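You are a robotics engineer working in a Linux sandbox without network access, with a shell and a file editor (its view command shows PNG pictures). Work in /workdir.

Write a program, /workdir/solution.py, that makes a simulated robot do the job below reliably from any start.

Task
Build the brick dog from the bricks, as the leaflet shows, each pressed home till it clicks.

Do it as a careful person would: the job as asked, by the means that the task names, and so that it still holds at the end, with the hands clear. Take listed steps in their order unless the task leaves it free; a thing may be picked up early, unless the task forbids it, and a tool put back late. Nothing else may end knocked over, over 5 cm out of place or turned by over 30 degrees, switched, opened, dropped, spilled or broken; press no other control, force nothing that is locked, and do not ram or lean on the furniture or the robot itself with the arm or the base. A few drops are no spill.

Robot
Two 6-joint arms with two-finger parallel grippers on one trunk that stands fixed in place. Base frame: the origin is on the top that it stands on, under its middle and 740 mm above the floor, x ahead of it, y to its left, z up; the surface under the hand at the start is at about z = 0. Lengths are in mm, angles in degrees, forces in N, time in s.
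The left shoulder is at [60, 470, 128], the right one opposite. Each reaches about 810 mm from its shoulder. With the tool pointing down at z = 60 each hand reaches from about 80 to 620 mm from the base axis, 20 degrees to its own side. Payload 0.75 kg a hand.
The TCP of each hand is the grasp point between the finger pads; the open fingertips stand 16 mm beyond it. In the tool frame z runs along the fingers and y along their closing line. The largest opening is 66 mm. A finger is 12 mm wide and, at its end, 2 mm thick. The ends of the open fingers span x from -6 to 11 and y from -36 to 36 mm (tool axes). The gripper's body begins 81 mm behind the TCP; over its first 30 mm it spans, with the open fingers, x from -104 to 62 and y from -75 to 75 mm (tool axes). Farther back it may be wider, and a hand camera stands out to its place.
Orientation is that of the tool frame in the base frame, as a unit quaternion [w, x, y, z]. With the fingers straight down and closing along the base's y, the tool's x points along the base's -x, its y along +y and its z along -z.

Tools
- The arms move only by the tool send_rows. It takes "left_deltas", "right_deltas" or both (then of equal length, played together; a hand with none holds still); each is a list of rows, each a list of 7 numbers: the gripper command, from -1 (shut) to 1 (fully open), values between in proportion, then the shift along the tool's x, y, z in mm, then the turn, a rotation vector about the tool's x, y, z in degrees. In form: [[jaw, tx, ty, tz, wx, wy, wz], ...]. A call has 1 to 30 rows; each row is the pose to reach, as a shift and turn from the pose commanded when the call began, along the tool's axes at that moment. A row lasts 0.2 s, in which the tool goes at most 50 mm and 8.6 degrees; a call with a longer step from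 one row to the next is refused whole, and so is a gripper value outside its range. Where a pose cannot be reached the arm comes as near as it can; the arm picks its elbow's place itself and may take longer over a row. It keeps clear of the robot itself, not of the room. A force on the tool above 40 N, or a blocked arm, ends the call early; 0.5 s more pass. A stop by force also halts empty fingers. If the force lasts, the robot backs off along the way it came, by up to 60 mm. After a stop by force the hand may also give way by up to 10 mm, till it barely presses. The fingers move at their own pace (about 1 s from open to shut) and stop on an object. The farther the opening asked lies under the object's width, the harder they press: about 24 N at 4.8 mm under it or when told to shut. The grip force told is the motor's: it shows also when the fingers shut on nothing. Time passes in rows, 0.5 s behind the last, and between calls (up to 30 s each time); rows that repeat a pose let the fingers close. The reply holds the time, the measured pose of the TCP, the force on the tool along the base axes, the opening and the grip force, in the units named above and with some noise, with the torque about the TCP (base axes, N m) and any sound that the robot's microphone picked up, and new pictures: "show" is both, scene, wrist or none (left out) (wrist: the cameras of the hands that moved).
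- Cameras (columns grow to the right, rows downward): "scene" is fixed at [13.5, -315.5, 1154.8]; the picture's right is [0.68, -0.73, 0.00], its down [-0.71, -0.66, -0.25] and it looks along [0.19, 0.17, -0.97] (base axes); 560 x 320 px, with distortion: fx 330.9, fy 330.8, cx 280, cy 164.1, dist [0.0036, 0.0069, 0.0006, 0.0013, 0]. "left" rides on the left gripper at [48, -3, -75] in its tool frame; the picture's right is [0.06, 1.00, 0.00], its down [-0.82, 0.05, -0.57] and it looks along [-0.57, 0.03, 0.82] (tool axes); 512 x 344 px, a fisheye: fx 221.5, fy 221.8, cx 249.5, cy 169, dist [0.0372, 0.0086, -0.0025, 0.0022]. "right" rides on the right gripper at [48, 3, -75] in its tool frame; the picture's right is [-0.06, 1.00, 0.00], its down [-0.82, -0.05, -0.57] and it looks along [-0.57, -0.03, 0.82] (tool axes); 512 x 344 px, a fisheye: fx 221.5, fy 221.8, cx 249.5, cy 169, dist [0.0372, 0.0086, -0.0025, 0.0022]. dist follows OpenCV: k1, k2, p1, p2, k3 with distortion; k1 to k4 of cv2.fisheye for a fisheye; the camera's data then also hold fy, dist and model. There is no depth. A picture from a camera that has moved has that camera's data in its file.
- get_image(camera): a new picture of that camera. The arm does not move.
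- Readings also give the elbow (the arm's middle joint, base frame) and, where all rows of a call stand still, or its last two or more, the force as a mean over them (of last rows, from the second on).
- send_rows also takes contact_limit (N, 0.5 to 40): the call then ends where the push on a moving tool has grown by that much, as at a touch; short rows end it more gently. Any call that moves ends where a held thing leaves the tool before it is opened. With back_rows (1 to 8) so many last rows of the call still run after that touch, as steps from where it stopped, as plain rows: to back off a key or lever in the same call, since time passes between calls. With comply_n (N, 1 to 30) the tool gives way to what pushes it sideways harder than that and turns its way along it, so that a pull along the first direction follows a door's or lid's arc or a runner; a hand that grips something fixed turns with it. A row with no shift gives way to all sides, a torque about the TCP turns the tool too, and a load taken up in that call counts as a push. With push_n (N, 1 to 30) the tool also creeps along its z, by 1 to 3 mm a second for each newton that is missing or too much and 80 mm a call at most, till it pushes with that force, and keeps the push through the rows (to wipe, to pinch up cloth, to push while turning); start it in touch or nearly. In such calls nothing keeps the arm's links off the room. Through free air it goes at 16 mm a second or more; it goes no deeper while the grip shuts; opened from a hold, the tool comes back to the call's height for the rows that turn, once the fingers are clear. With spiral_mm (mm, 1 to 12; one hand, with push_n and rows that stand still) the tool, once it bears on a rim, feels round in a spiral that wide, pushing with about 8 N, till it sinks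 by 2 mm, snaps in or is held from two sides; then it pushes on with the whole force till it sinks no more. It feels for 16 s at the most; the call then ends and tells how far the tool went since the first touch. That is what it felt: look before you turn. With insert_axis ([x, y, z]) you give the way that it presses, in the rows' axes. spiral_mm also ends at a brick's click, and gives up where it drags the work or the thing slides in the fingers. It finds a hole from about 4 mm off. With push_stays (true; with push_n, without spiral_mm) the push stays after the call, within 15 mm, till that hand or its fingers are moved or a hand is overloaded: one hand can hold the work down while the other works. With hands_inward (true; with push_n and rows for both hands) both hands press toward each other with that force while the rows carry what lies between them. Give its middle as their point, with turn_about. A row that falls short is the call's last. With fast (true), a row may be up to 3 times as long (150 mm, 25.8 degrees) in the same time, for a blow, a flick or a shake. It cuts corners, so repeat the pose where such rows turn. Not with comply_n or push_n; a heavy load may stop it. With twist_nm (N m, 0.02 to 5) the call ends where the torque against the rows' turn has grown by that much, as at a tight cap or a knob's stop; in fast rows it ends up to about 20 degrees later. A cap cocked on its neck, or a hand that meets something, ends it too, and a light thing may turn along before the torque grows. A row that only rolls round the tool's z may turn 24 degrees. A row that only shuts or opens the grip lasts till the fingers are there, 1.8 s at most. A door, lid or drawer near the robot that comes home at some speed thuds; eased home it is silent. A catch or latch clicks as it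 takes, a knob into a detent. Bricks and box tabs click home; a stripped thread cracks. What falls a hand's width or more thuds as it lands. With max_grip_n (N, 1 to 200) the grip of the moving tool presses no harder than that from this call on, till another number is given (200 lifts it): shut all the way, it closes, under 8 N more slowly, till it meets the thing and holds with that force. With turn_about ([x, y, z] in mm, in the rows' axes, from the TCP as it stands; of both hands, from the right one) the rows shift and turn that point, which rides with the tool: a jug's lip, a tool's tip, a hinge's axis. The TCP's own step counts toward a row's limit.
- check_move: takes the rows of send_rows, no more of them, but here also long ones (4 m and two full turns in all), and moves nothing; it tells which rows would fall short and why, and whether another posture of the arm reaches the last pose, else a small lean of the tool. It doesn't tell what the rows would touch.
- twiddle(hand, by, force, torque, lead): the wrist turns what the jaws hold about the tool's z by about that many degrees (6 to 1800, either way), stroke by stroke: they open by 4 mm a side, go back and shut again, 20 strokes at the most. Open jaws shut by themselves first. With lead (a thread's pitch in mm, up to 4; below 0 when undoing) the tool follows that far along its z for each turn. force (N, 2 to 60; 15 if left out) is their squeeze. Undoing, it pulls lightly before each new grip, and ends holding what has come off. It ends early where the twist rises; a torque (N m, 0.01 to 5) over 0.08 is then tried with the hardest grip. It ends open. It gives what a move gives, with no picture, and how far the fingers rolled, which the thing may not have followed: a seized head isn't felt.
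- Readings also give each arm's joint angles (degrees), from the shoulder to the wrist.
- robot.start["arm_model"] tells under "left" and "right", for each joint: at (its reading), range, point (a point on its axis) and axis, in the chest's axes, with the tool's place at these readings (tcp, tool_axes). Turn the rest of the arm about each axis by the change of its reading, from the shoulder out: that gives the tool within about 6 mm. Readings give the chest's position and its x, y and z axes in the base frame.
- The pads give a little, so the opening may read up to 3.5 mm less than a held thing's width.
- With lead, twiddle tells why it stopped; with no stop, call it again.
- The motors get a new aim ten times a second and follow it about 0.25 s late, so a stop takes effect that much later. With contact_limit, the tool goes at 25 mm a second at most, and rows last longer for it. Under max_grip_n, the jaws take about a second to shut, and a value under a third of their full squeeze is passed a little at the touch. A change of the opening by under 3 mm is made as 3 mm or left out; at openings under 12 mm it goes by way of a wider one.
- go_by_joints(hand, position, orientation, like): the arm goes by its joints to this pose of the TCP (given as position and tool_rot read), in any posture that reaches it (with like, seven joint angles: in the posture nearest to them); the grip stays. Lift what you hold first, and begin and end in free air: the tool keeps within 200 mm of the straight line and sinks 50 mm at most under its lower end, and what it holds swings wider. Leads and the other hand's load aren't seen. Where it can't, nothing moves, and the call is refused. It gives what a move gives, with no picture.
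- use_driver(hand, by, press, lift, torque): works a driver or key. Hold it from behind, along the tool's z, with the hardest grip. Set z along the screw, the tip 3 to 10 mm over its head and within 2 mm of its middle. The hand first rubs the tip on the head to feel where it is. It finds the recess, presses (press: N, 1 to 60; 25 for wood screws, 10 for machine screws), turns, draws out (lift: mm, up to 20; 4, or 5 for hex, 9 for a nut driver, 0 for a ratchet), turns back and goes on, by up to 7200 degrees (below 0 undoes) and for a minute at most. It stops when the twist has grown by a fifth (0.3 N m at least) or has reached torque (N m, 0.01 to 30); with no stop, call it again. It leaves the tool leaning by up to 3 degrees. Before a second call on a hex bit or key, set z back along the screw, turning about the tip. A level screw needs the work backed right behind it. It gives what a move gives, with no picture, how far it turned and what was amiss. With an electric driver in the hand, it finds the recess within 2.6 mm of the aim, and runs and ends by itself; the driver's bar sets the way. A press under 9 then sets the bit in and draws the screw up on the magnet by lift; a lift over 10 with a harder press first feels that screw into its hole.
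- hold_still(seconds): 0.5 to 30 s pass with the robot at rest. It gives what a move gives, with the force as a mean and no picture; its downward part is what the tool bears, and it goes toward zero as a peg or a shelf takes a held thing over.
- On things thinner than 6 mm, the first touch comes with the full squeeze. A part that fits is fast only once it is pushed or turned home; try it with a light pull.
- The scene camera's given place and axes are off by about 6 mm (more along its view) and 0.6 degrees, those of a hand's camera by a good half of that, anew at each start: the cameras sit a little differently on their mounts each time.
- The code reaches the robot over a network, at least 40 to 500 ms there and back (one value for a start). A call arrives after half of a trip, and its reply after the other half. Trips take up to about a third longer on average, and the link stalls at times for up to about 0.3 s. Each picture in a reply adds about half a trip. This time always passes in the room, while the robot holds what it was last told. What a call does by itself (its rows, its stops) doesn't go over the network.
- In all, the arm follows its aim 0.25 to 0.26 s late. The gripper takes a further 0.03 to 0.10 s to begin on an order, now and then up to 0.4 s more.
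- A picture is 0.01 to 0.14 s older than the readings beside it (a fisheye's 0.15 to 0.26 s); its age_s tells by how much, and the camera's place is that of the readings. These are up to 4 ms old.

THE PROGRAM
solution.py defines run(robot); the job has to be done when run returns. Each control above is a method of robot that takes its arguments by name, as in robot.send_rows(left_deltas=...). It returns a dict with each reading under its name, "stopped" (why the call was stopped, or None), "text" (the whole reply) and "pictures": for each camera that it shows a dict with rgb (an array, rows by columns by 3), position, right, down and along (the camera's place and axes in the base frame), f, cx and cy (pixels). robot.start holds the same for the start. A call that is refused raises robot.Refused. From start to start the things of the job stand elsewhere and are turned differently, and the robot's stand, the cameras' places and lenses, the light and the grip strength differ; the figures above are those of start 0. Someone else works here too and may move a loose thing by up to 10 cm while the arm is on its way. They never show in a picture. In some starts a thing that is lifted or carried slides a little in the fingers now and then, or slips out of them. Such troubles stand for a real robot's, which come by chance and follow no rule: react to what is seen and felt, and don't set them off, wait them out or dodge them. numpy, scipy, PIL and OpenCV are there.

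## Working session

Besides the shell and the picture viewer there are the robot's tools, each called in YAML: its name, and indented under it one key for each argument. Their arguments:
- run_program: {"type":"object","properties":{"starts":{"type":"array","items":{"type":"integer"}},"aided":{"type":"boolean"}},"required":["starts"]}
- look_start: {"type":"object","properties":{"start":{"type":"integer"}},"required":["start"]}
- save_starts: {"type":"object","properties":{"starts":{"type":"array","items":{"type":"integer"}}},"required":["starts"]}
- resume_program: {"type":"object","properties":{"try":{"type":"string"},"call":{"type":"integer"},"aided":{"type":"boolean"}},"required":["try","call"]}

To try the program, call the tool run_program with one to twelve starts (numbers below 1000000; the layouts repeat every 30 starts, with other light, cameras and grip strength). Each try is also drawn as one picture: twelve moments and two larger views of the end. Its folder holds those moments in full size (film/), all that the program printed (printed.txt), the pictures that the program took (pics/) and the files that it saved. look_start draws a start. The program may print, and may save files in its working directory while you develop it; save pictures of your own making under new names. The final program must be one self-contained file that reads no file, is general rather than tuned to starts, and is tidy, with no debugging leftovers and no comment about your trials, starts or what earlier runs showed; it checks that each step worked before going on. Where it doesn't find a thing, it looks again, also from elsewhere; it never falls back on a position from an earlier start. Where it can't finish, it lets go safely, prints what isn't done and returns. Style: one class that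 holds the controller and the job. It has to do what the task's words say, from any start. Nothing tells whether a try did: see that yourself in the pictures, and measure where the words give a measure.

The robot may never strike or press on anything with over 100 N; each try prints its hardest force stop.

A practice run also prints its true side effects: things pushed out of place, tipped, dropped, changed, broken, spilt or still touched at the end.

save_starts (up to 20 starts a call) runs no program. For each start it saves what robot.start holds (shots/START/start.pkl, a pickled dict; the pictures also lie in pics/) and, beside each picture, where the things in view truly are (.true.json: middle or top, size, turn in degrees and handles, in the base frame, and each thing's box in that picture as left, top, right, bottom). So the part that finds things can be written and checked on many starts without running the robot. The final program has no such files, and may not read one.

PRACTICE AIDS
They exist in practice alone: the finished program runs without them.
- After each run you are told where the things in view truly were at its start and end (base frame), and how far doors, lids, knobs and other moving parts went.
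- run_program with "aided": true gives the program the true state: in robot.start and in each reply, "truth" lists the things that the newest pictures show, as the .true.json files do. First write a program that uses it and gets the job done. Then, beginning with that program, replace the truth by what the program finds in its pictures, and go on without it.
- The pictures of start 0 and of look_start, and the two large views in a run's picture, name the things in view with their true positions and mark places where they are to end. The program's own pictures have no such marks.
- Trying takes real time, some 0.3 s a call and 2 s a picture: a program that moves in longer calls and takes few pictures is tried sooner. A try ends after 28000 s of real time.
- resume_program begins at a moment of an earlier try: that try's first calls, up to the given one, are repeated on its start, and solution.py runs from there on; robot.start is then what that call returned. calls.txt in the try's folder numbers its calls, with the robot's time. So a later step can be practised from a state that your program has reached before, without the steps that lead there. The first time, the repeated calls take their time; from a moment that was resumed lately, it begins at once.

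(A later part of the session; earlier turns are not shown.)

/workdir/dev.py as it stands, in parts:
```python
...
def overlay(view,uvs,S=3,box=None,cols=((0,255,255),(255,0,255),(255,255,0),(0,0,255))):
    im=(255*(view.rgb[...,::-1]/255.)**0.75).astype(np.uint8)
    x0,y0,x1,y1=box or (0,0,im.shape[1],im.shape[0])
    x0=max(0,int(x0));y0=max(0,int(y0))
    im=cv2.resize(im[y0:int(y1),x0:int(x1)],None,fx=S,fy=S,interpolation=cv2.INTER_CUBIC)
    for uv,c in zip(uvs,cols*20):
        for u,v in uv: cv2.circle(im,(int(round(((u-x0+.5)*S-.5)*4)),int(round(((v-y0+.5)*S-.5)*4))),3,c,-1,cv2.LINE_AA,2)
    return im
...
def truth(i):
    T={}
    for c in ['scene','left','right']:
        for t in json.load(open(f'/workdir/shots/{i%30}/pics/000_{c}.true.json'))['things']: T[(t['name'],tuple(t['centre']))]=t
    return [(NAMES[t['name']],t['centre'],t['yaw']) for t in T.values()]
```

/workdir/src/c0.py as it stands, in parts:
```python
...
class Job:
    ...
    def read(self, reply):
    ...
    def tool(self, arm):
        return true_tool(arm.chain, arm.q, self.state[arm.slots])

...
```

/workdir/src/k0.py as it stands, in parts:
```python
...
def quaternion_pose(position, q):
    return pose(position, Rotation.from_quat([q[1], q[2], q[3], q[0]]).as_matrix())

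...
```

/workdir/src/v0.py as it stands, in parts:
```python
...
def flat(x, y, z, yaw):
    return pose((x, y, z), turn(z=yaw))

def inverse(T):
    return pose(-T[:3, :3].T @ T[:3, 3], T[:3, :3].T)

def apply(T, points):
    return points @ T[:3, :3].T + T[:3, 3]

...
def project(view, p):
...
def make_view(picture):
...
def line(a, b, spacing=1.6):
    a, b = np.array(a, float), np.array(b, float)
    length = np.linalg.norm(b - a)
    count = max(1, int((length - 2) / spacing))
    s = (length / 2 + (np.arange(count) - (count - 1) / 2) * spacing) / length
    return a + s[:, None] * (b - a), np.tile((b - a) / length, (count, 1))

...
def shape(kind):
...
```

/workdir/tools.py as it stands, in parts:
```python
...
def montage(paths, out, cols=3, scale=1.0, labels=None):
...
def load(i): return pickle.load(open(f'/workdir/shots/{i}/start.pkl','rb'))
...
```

View /workdir/tmp/a.png

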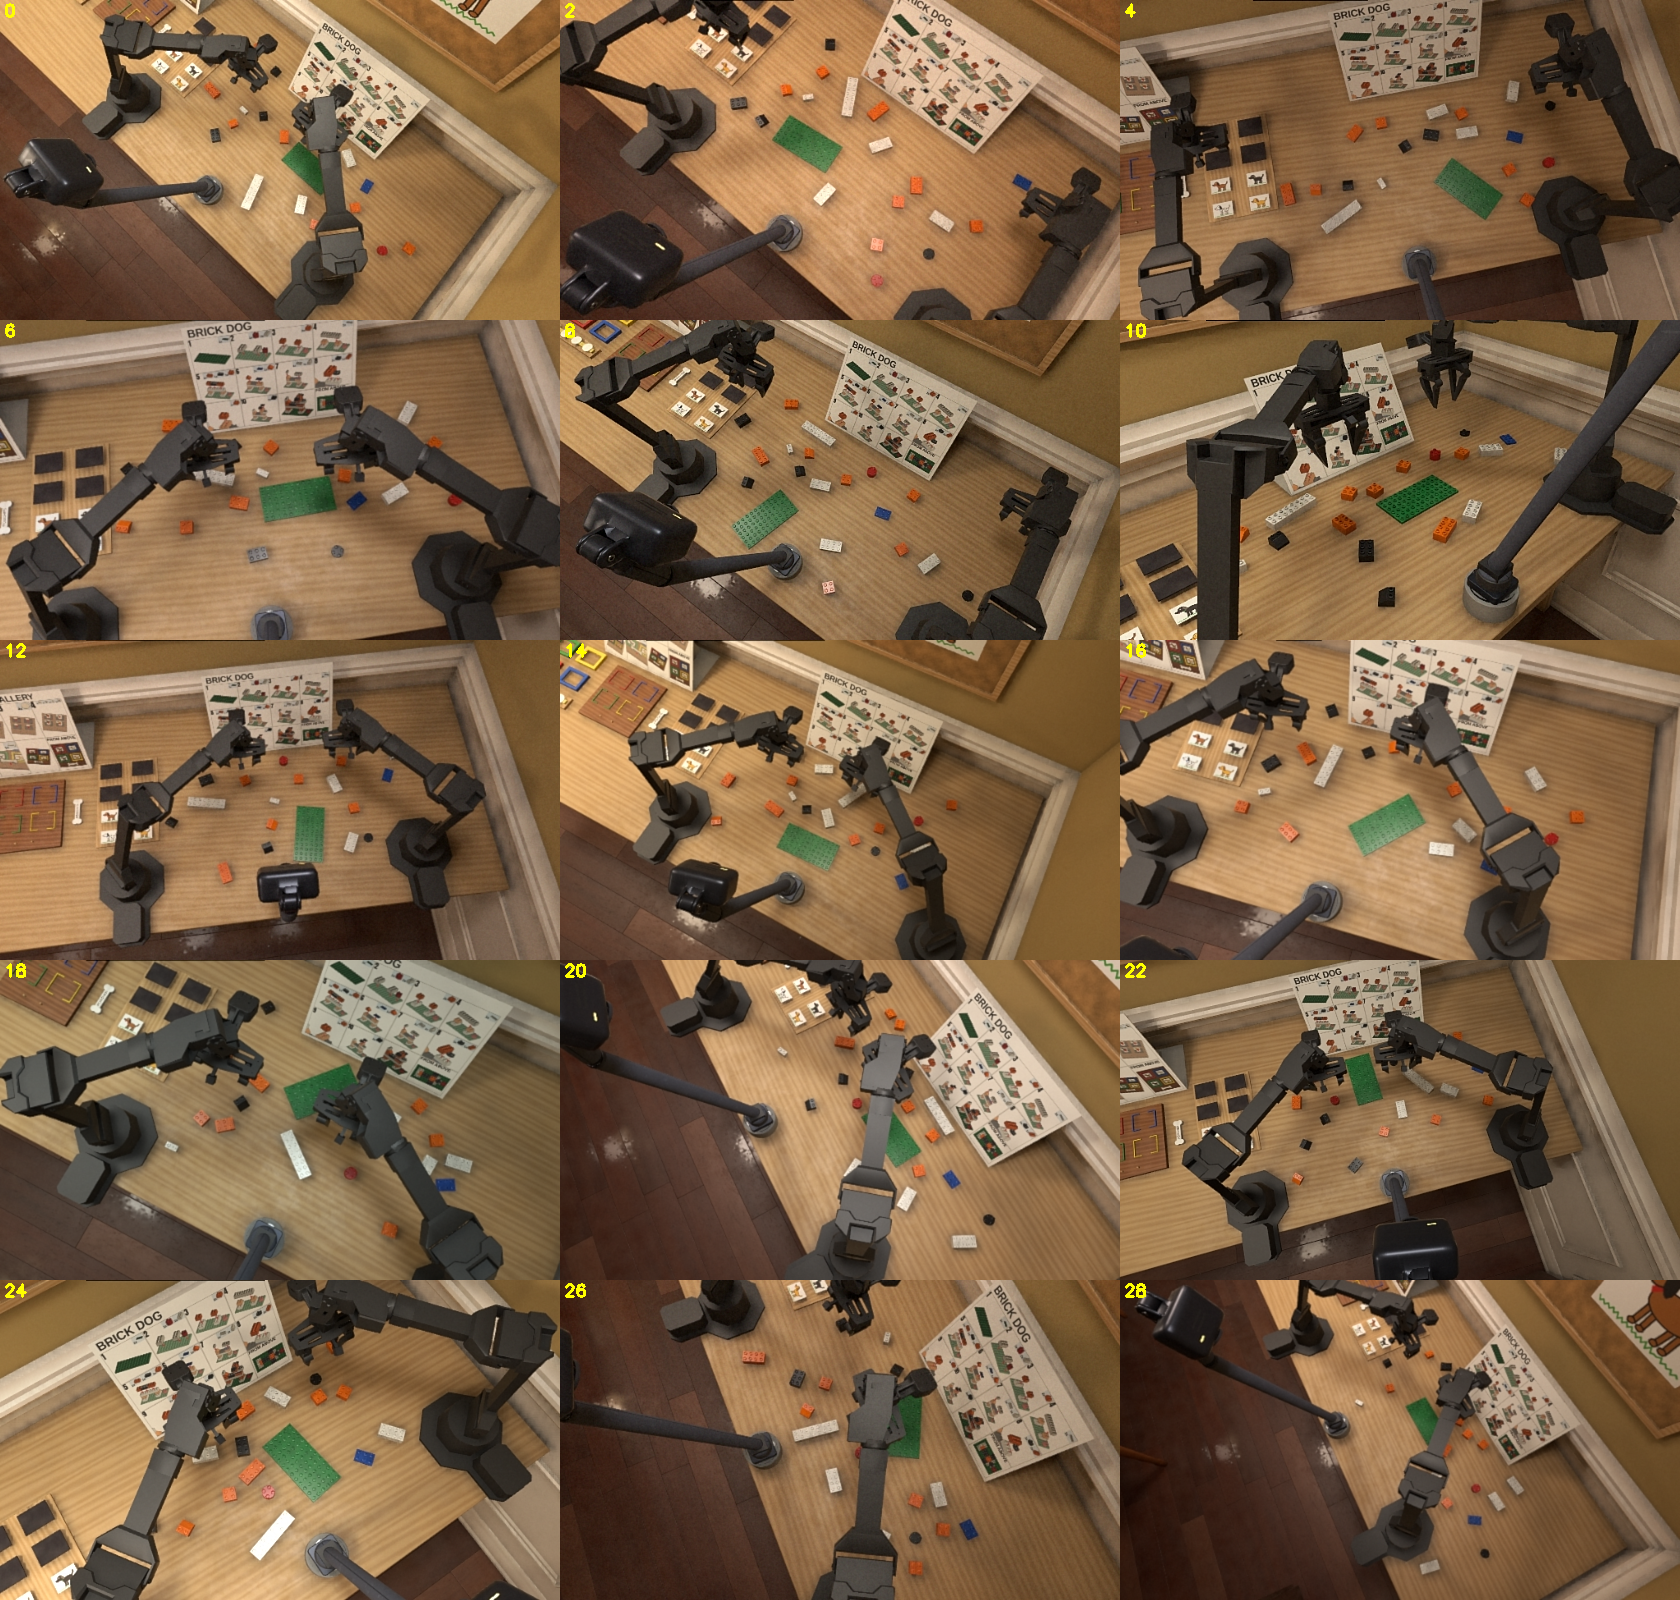

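```bash
cd /workdir && cat > t10.py <<'E'
from dev import *
exec(open('src/v0.py').read())
import sys
ims=[]
for i in range(30):
    v=make_view(load(i)['pictures']['scene'])
    x,y=np.meshgrid(np.arange(800,-100,-5.),np.arange(600,-900,-5.),indexing='ij')
    uv=project(v,apply(inverse(v.camera),np.stack([x,y,0*x],-1))).astype(np.float32)
    im=cv2.remap(v.rgb[...,::-1].copy(),uv,None,cv2.INTER_LINEAR)
    for X in (500,): cv2.line(im,(0,(800-X)//5),(300,(800-X)//5),(255,255,0),1)
    for Y in (0,-400): cv2.line(im,((600-Y)//5,0),((600-Y)//5,70),(255,255,0),1)
    ims.append(im)
montage(ims,'tmp/a.png',5,1.2,labels=list(range(30)))
# spacing stats
def corners(k,c,y):
    s=shape(k); return apply(flat(c[0],c[1],0,y+(90 if k=='white 1x2' else 0)),s.corners)[:,:2]
def gap(a,b):
    d=np.array([[np.cos(t),np.sin(t)] for t in np.radians(np.arange(0,360,2))]); return ((b@d.T).min(0)-(a@d.T).max(0)).max()
mb=[];mp=[]
for i in range(30):
    T=truth(i); C=[corners(*t) for t in T]
    mb.append(min(gap(a,b) for k,a in enumerate(C[1:],1) for b in C[k+1:])); mp.append(min(gap(C[0],b) for b in C[1:]))
print(np.sort(mb).round()); print(np.sort(mp).round())
E
python t10.py
```

```text
[16. 17. 19. 19. 20. 20. 20. 22. 22. 22. 22. 22. 23. 24. 24. 24. 25. 26. 26. 26. 26. 28. 28. 29. 31. 32. 33. 38. 38. 39.]
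[18. 18. 20. 21. 23. 24. 25. 26. 29. 31. 32. 32. 33. 33. 34. 34. 38. 39. 46. 49. 50. 51. 54. 56. 56. 58. 58. 67. 73. 78.]
```

View /workdir/tmp/a.png

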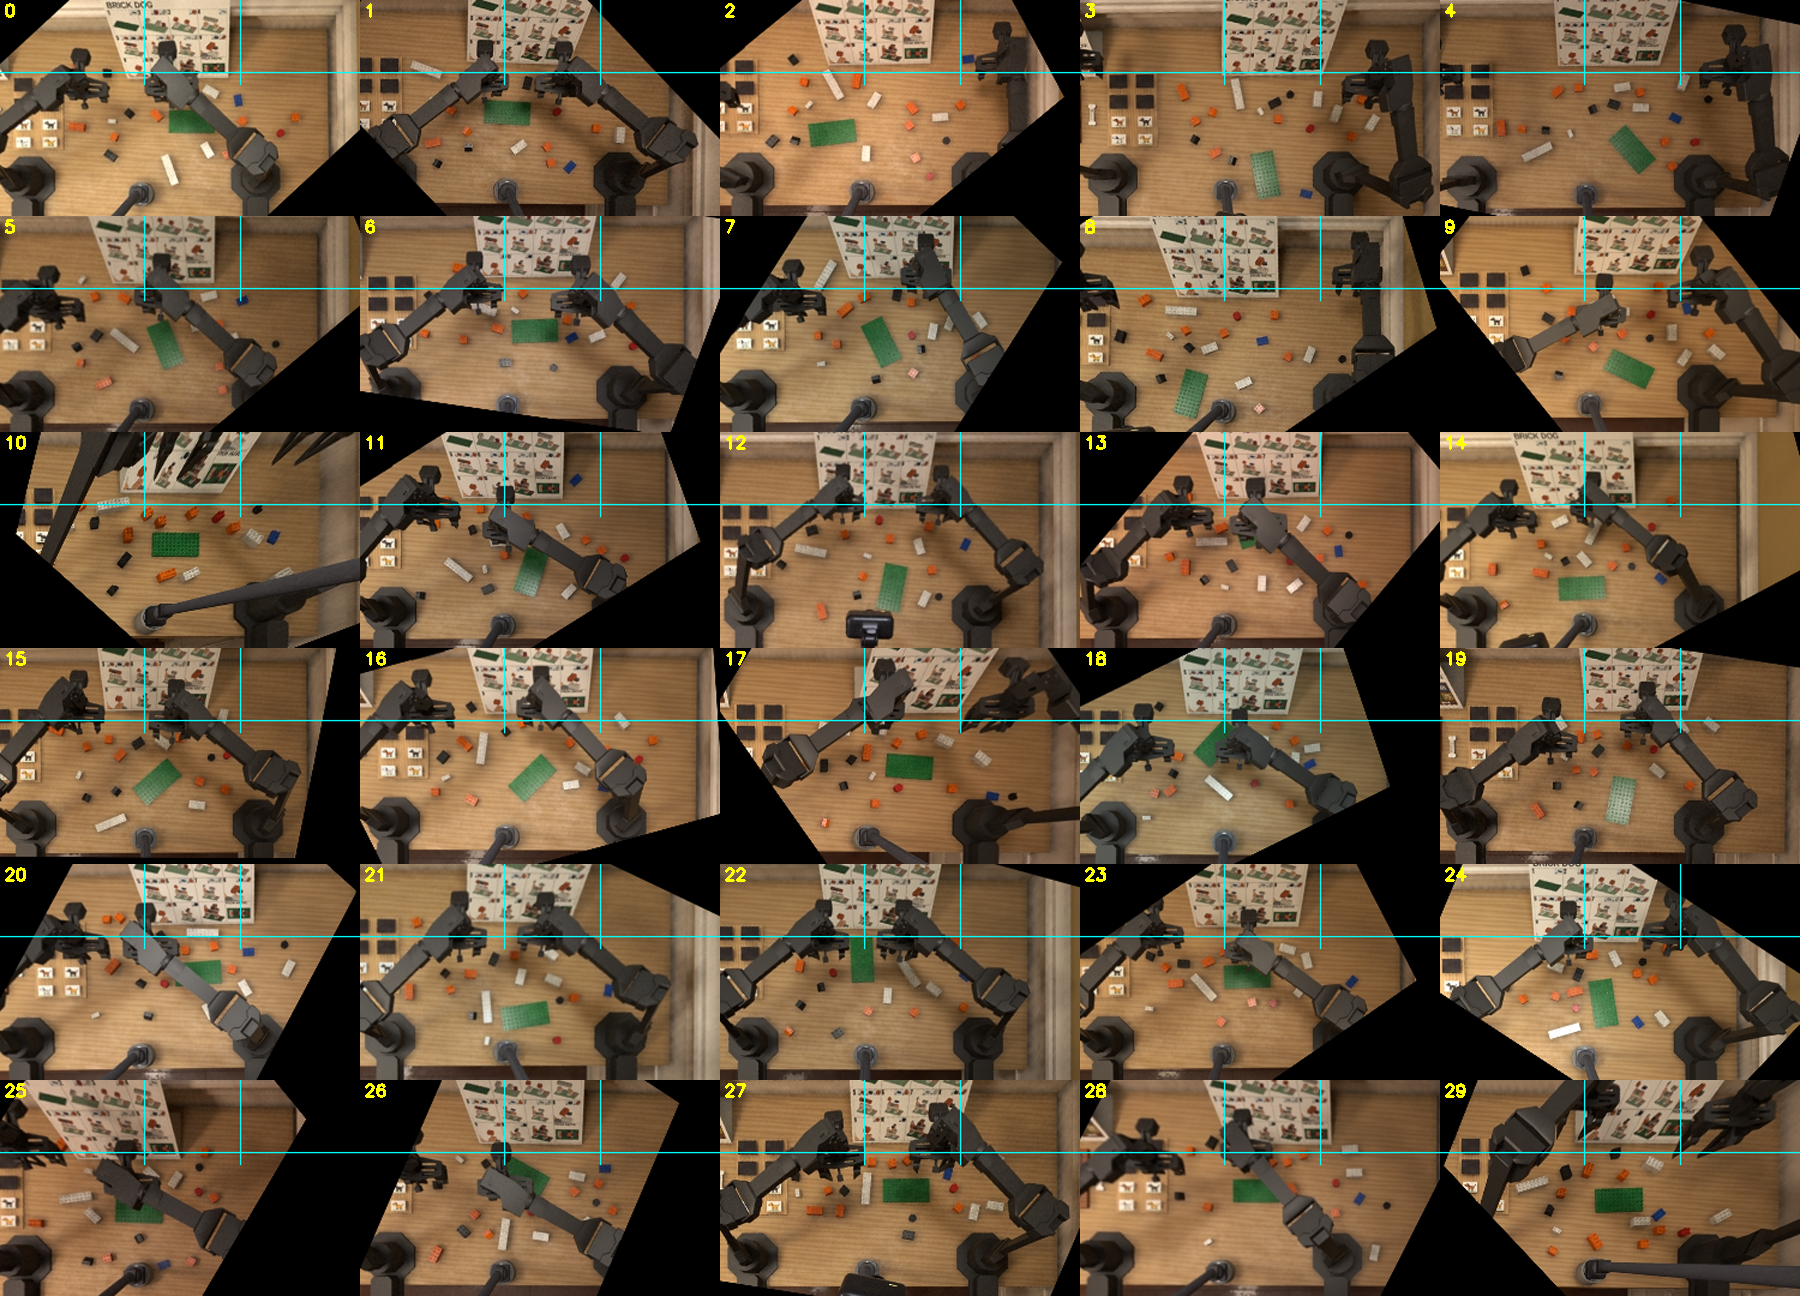

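```bash
cd /workdir && cat > t11.py <<'E'
from dev import *
exec(open('src/v0.py').read()+open('src/k0.py').read())
import itertools
BOX=[((-104,62),(-75,75),(-111,-81)),((20,100),(-28,28),(-150,-65)),((-45,45),(-45,45),(-230,-111))]
ims=[]
for i,h in ((10,'right'),(10,'left'),(29,'right'),(29,'left'),(17,'right'),(18,'left'),(4,'right'),(8,'left'),(3,'right')):
    s=load(i); v=make_view(s['pictures']['scene']); T=inverse(v.camera)@quaternion_pose(s[h+'_position'],s[h+'_tool_rot'])
    uvs=[]
    for b in BOX:
        c=list(itertools.product(*b)); P=[line(p,q,4)[0] for p in c for q in c if p<q and sum(a!=b for a,b in zip(p,q))==1]
        uvs.append(project(v,apply(T,np.vstack(P))))
    uvs.append(project(v,apply(T,np.array([[3,33,16],[3,-33,16.],[48,0,-75]]))))
    m=project(v,apply(T,np.array([0,0,-90.]))); v.rgb=(255*(v.rgb/255.)**0.65).astype(np.uint8)
    R=70; m=np.clip(m,R,[560-R,320-R])
    ims.append(overlay(v,uvs,4,(m[0]-R,m[1]-R,m[0]+R,m[1]+R)))
montage(ims,'tmp/a.png',3)
E
python t11.py
```

```text
(no output)
```

View /workdir/tmp/a.png

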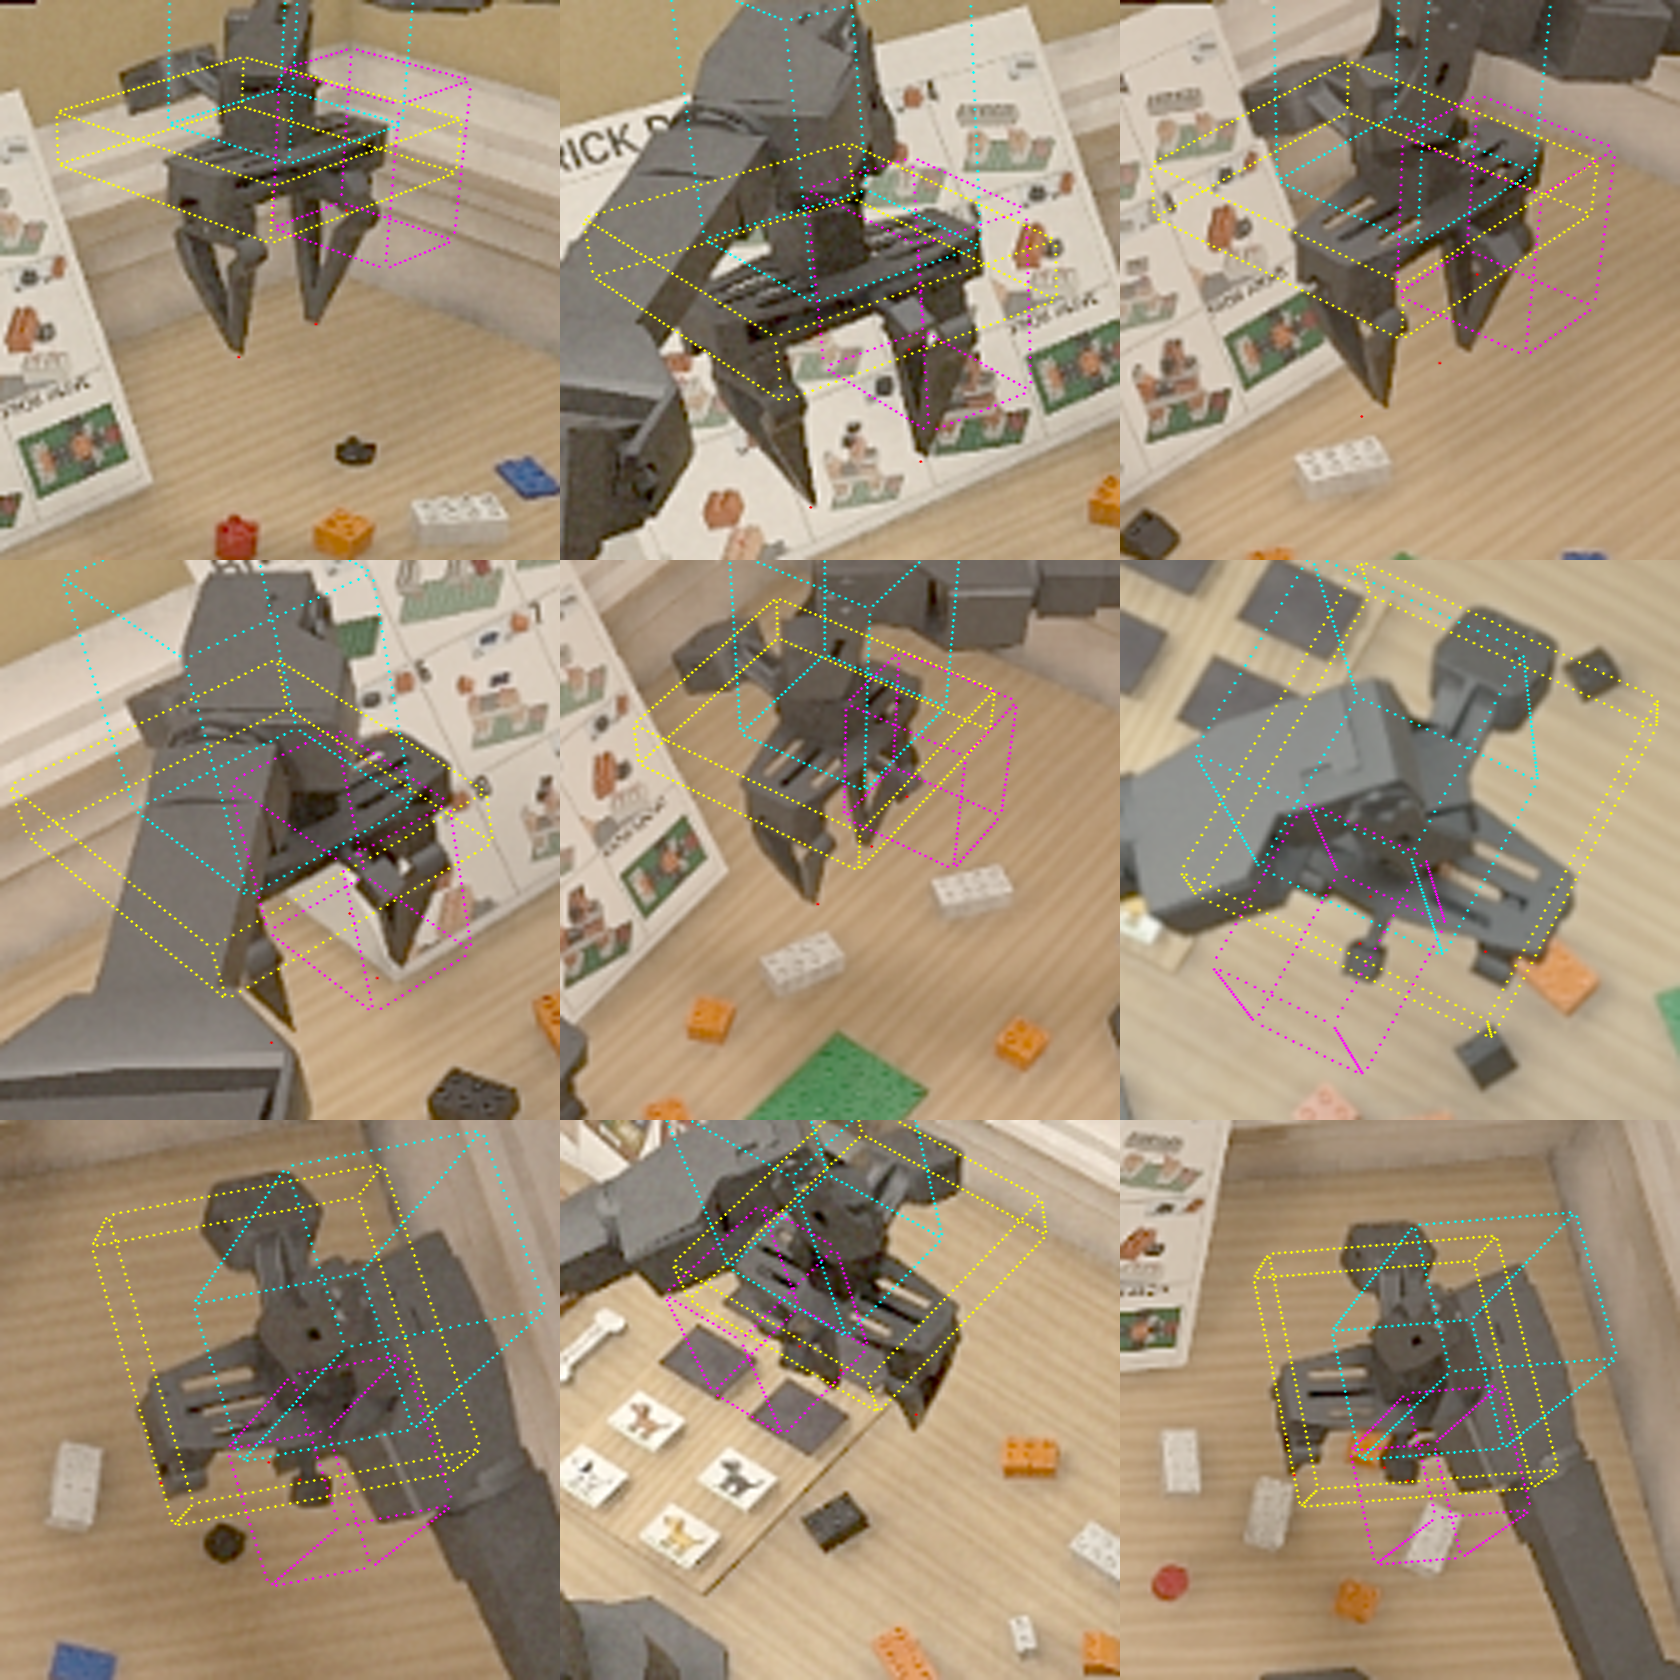

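```bash
cd /workdir
python - <<'E'
from dev import *
exec(open('src/v0.py').read()+open('src/k0.py').read())
s=load(0); print(s['arm_model']['right']['range'],s['arm_model']['left']['range'])
d=[];p=[]
for i in range(30):
    for k,c,y in truth(i):
        d.append((min(np.hypot(c[0]-60,c[1]-470*g) for g in(-1,1)),i,k,c[:2])); p.append((np.hypot(*c[:2]),i,k,c[:2]))
d.sort();p.sort(); print([(int(a),*b) for a,*b in d[:6]]); print([(int(a),*b) for a,*b in d[-10:]]); print([(int(a),*b) for a,*b in p[:6]])
X=np.array([c for i in range(30) for k,c,y in truth(i)]); im=np.full((400,700,3),255,np.uint8)
for x,y,_ in X: cv2.circle(im,(int((600-y)/2),int((700-x)/2)),2,(0,0,0),-1)
for g in(-1,1): cv2.circle(im,(int((600-470*g)/2),320),300,(0,0,255)); cv2.circle(im,(int((600-470*g)/2),320),50,(0,0,255))
ims=[im]
for i,h in((3,'right'),(4,'left'),(6,'right'),(8,'left'),(10,'right')):
    s=load(i); v=make_view(s['pictures'][h]); tool=quaternion_pose(s[h+'_position'],s[h+'_tool_rot']); print(tool[:3,3])
    ims.append(overlay(v,[],1.3))
montage(ims,'tmp/a.png',2)
E
```

```text
[[-175.0, 175.0], [-104.0, 70.0], [0.0, 0.0], [2.0, 178.0], [-175.0, 175.0], [-105.0, 126.0], [-175.0, 175.0]] [[-175.0, 175.0], [-104.0, 70.0], [0.0, 0.0], [2.0, 178.0], [-175.0, 175.0], [-105.0, 126.0], [-175.0, 175.0]]
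[(121, 0, 'black round', [178.0, -500.0]), (126, 4, 'orange 2x2', [116.0, -357.0]), (132, 17, 'blue plate', [177.0, -532.0]), (135, 7, 'orange 2x2', [195.0, -459.0]), (135, 14, 'orange slope', [87.0, 337.0]), (138, 29, 'red round', [167.0, -382.0])]
[(574, 11, 'blue plate', [610.0, -303.0]), (576, 7, 'white 2x8', [542.0, 154.0]), (577, 16, 'orange slope', [467.0, -61.0]), (577, 6, 'orange 2x4', [568.0, 195.0]), (580, 29, 'orange 2x3', [416.0, 11.0]), (585, 23, 'orange 2x2', [420.0, -8.0]), (597, 2, 'orange 2x4', [456.0, 23.0]), (598, 20, 'orange slope', [559.0, 139.0]), (611, 7, 'orange 2x3', [453.0, -1.0]), (630, 28, 'black 2x3', [528.0, 47.0])]
[(87, 21, 'white 1x2', [46.0, 75.0]), (100, 25, 'blue plate', [39.0, -93.0]), (128, 29, 'orange 2x4', [127.0, -22.0]), (133, 28, 'white 1x2', [121.0, 57.0]), (134, 24, 'white 2x8', [109.0, 78.0]), (143, 8, 'white 2x4', [118.0, -81.0])]
[ 254.2 -393.4  325.4]
[394.9 471.1 203.1]
[ 283.6 -211.1  283.2]
[295.7 296.5 301.3]
[ 351.3 -225.6  230.6]
```

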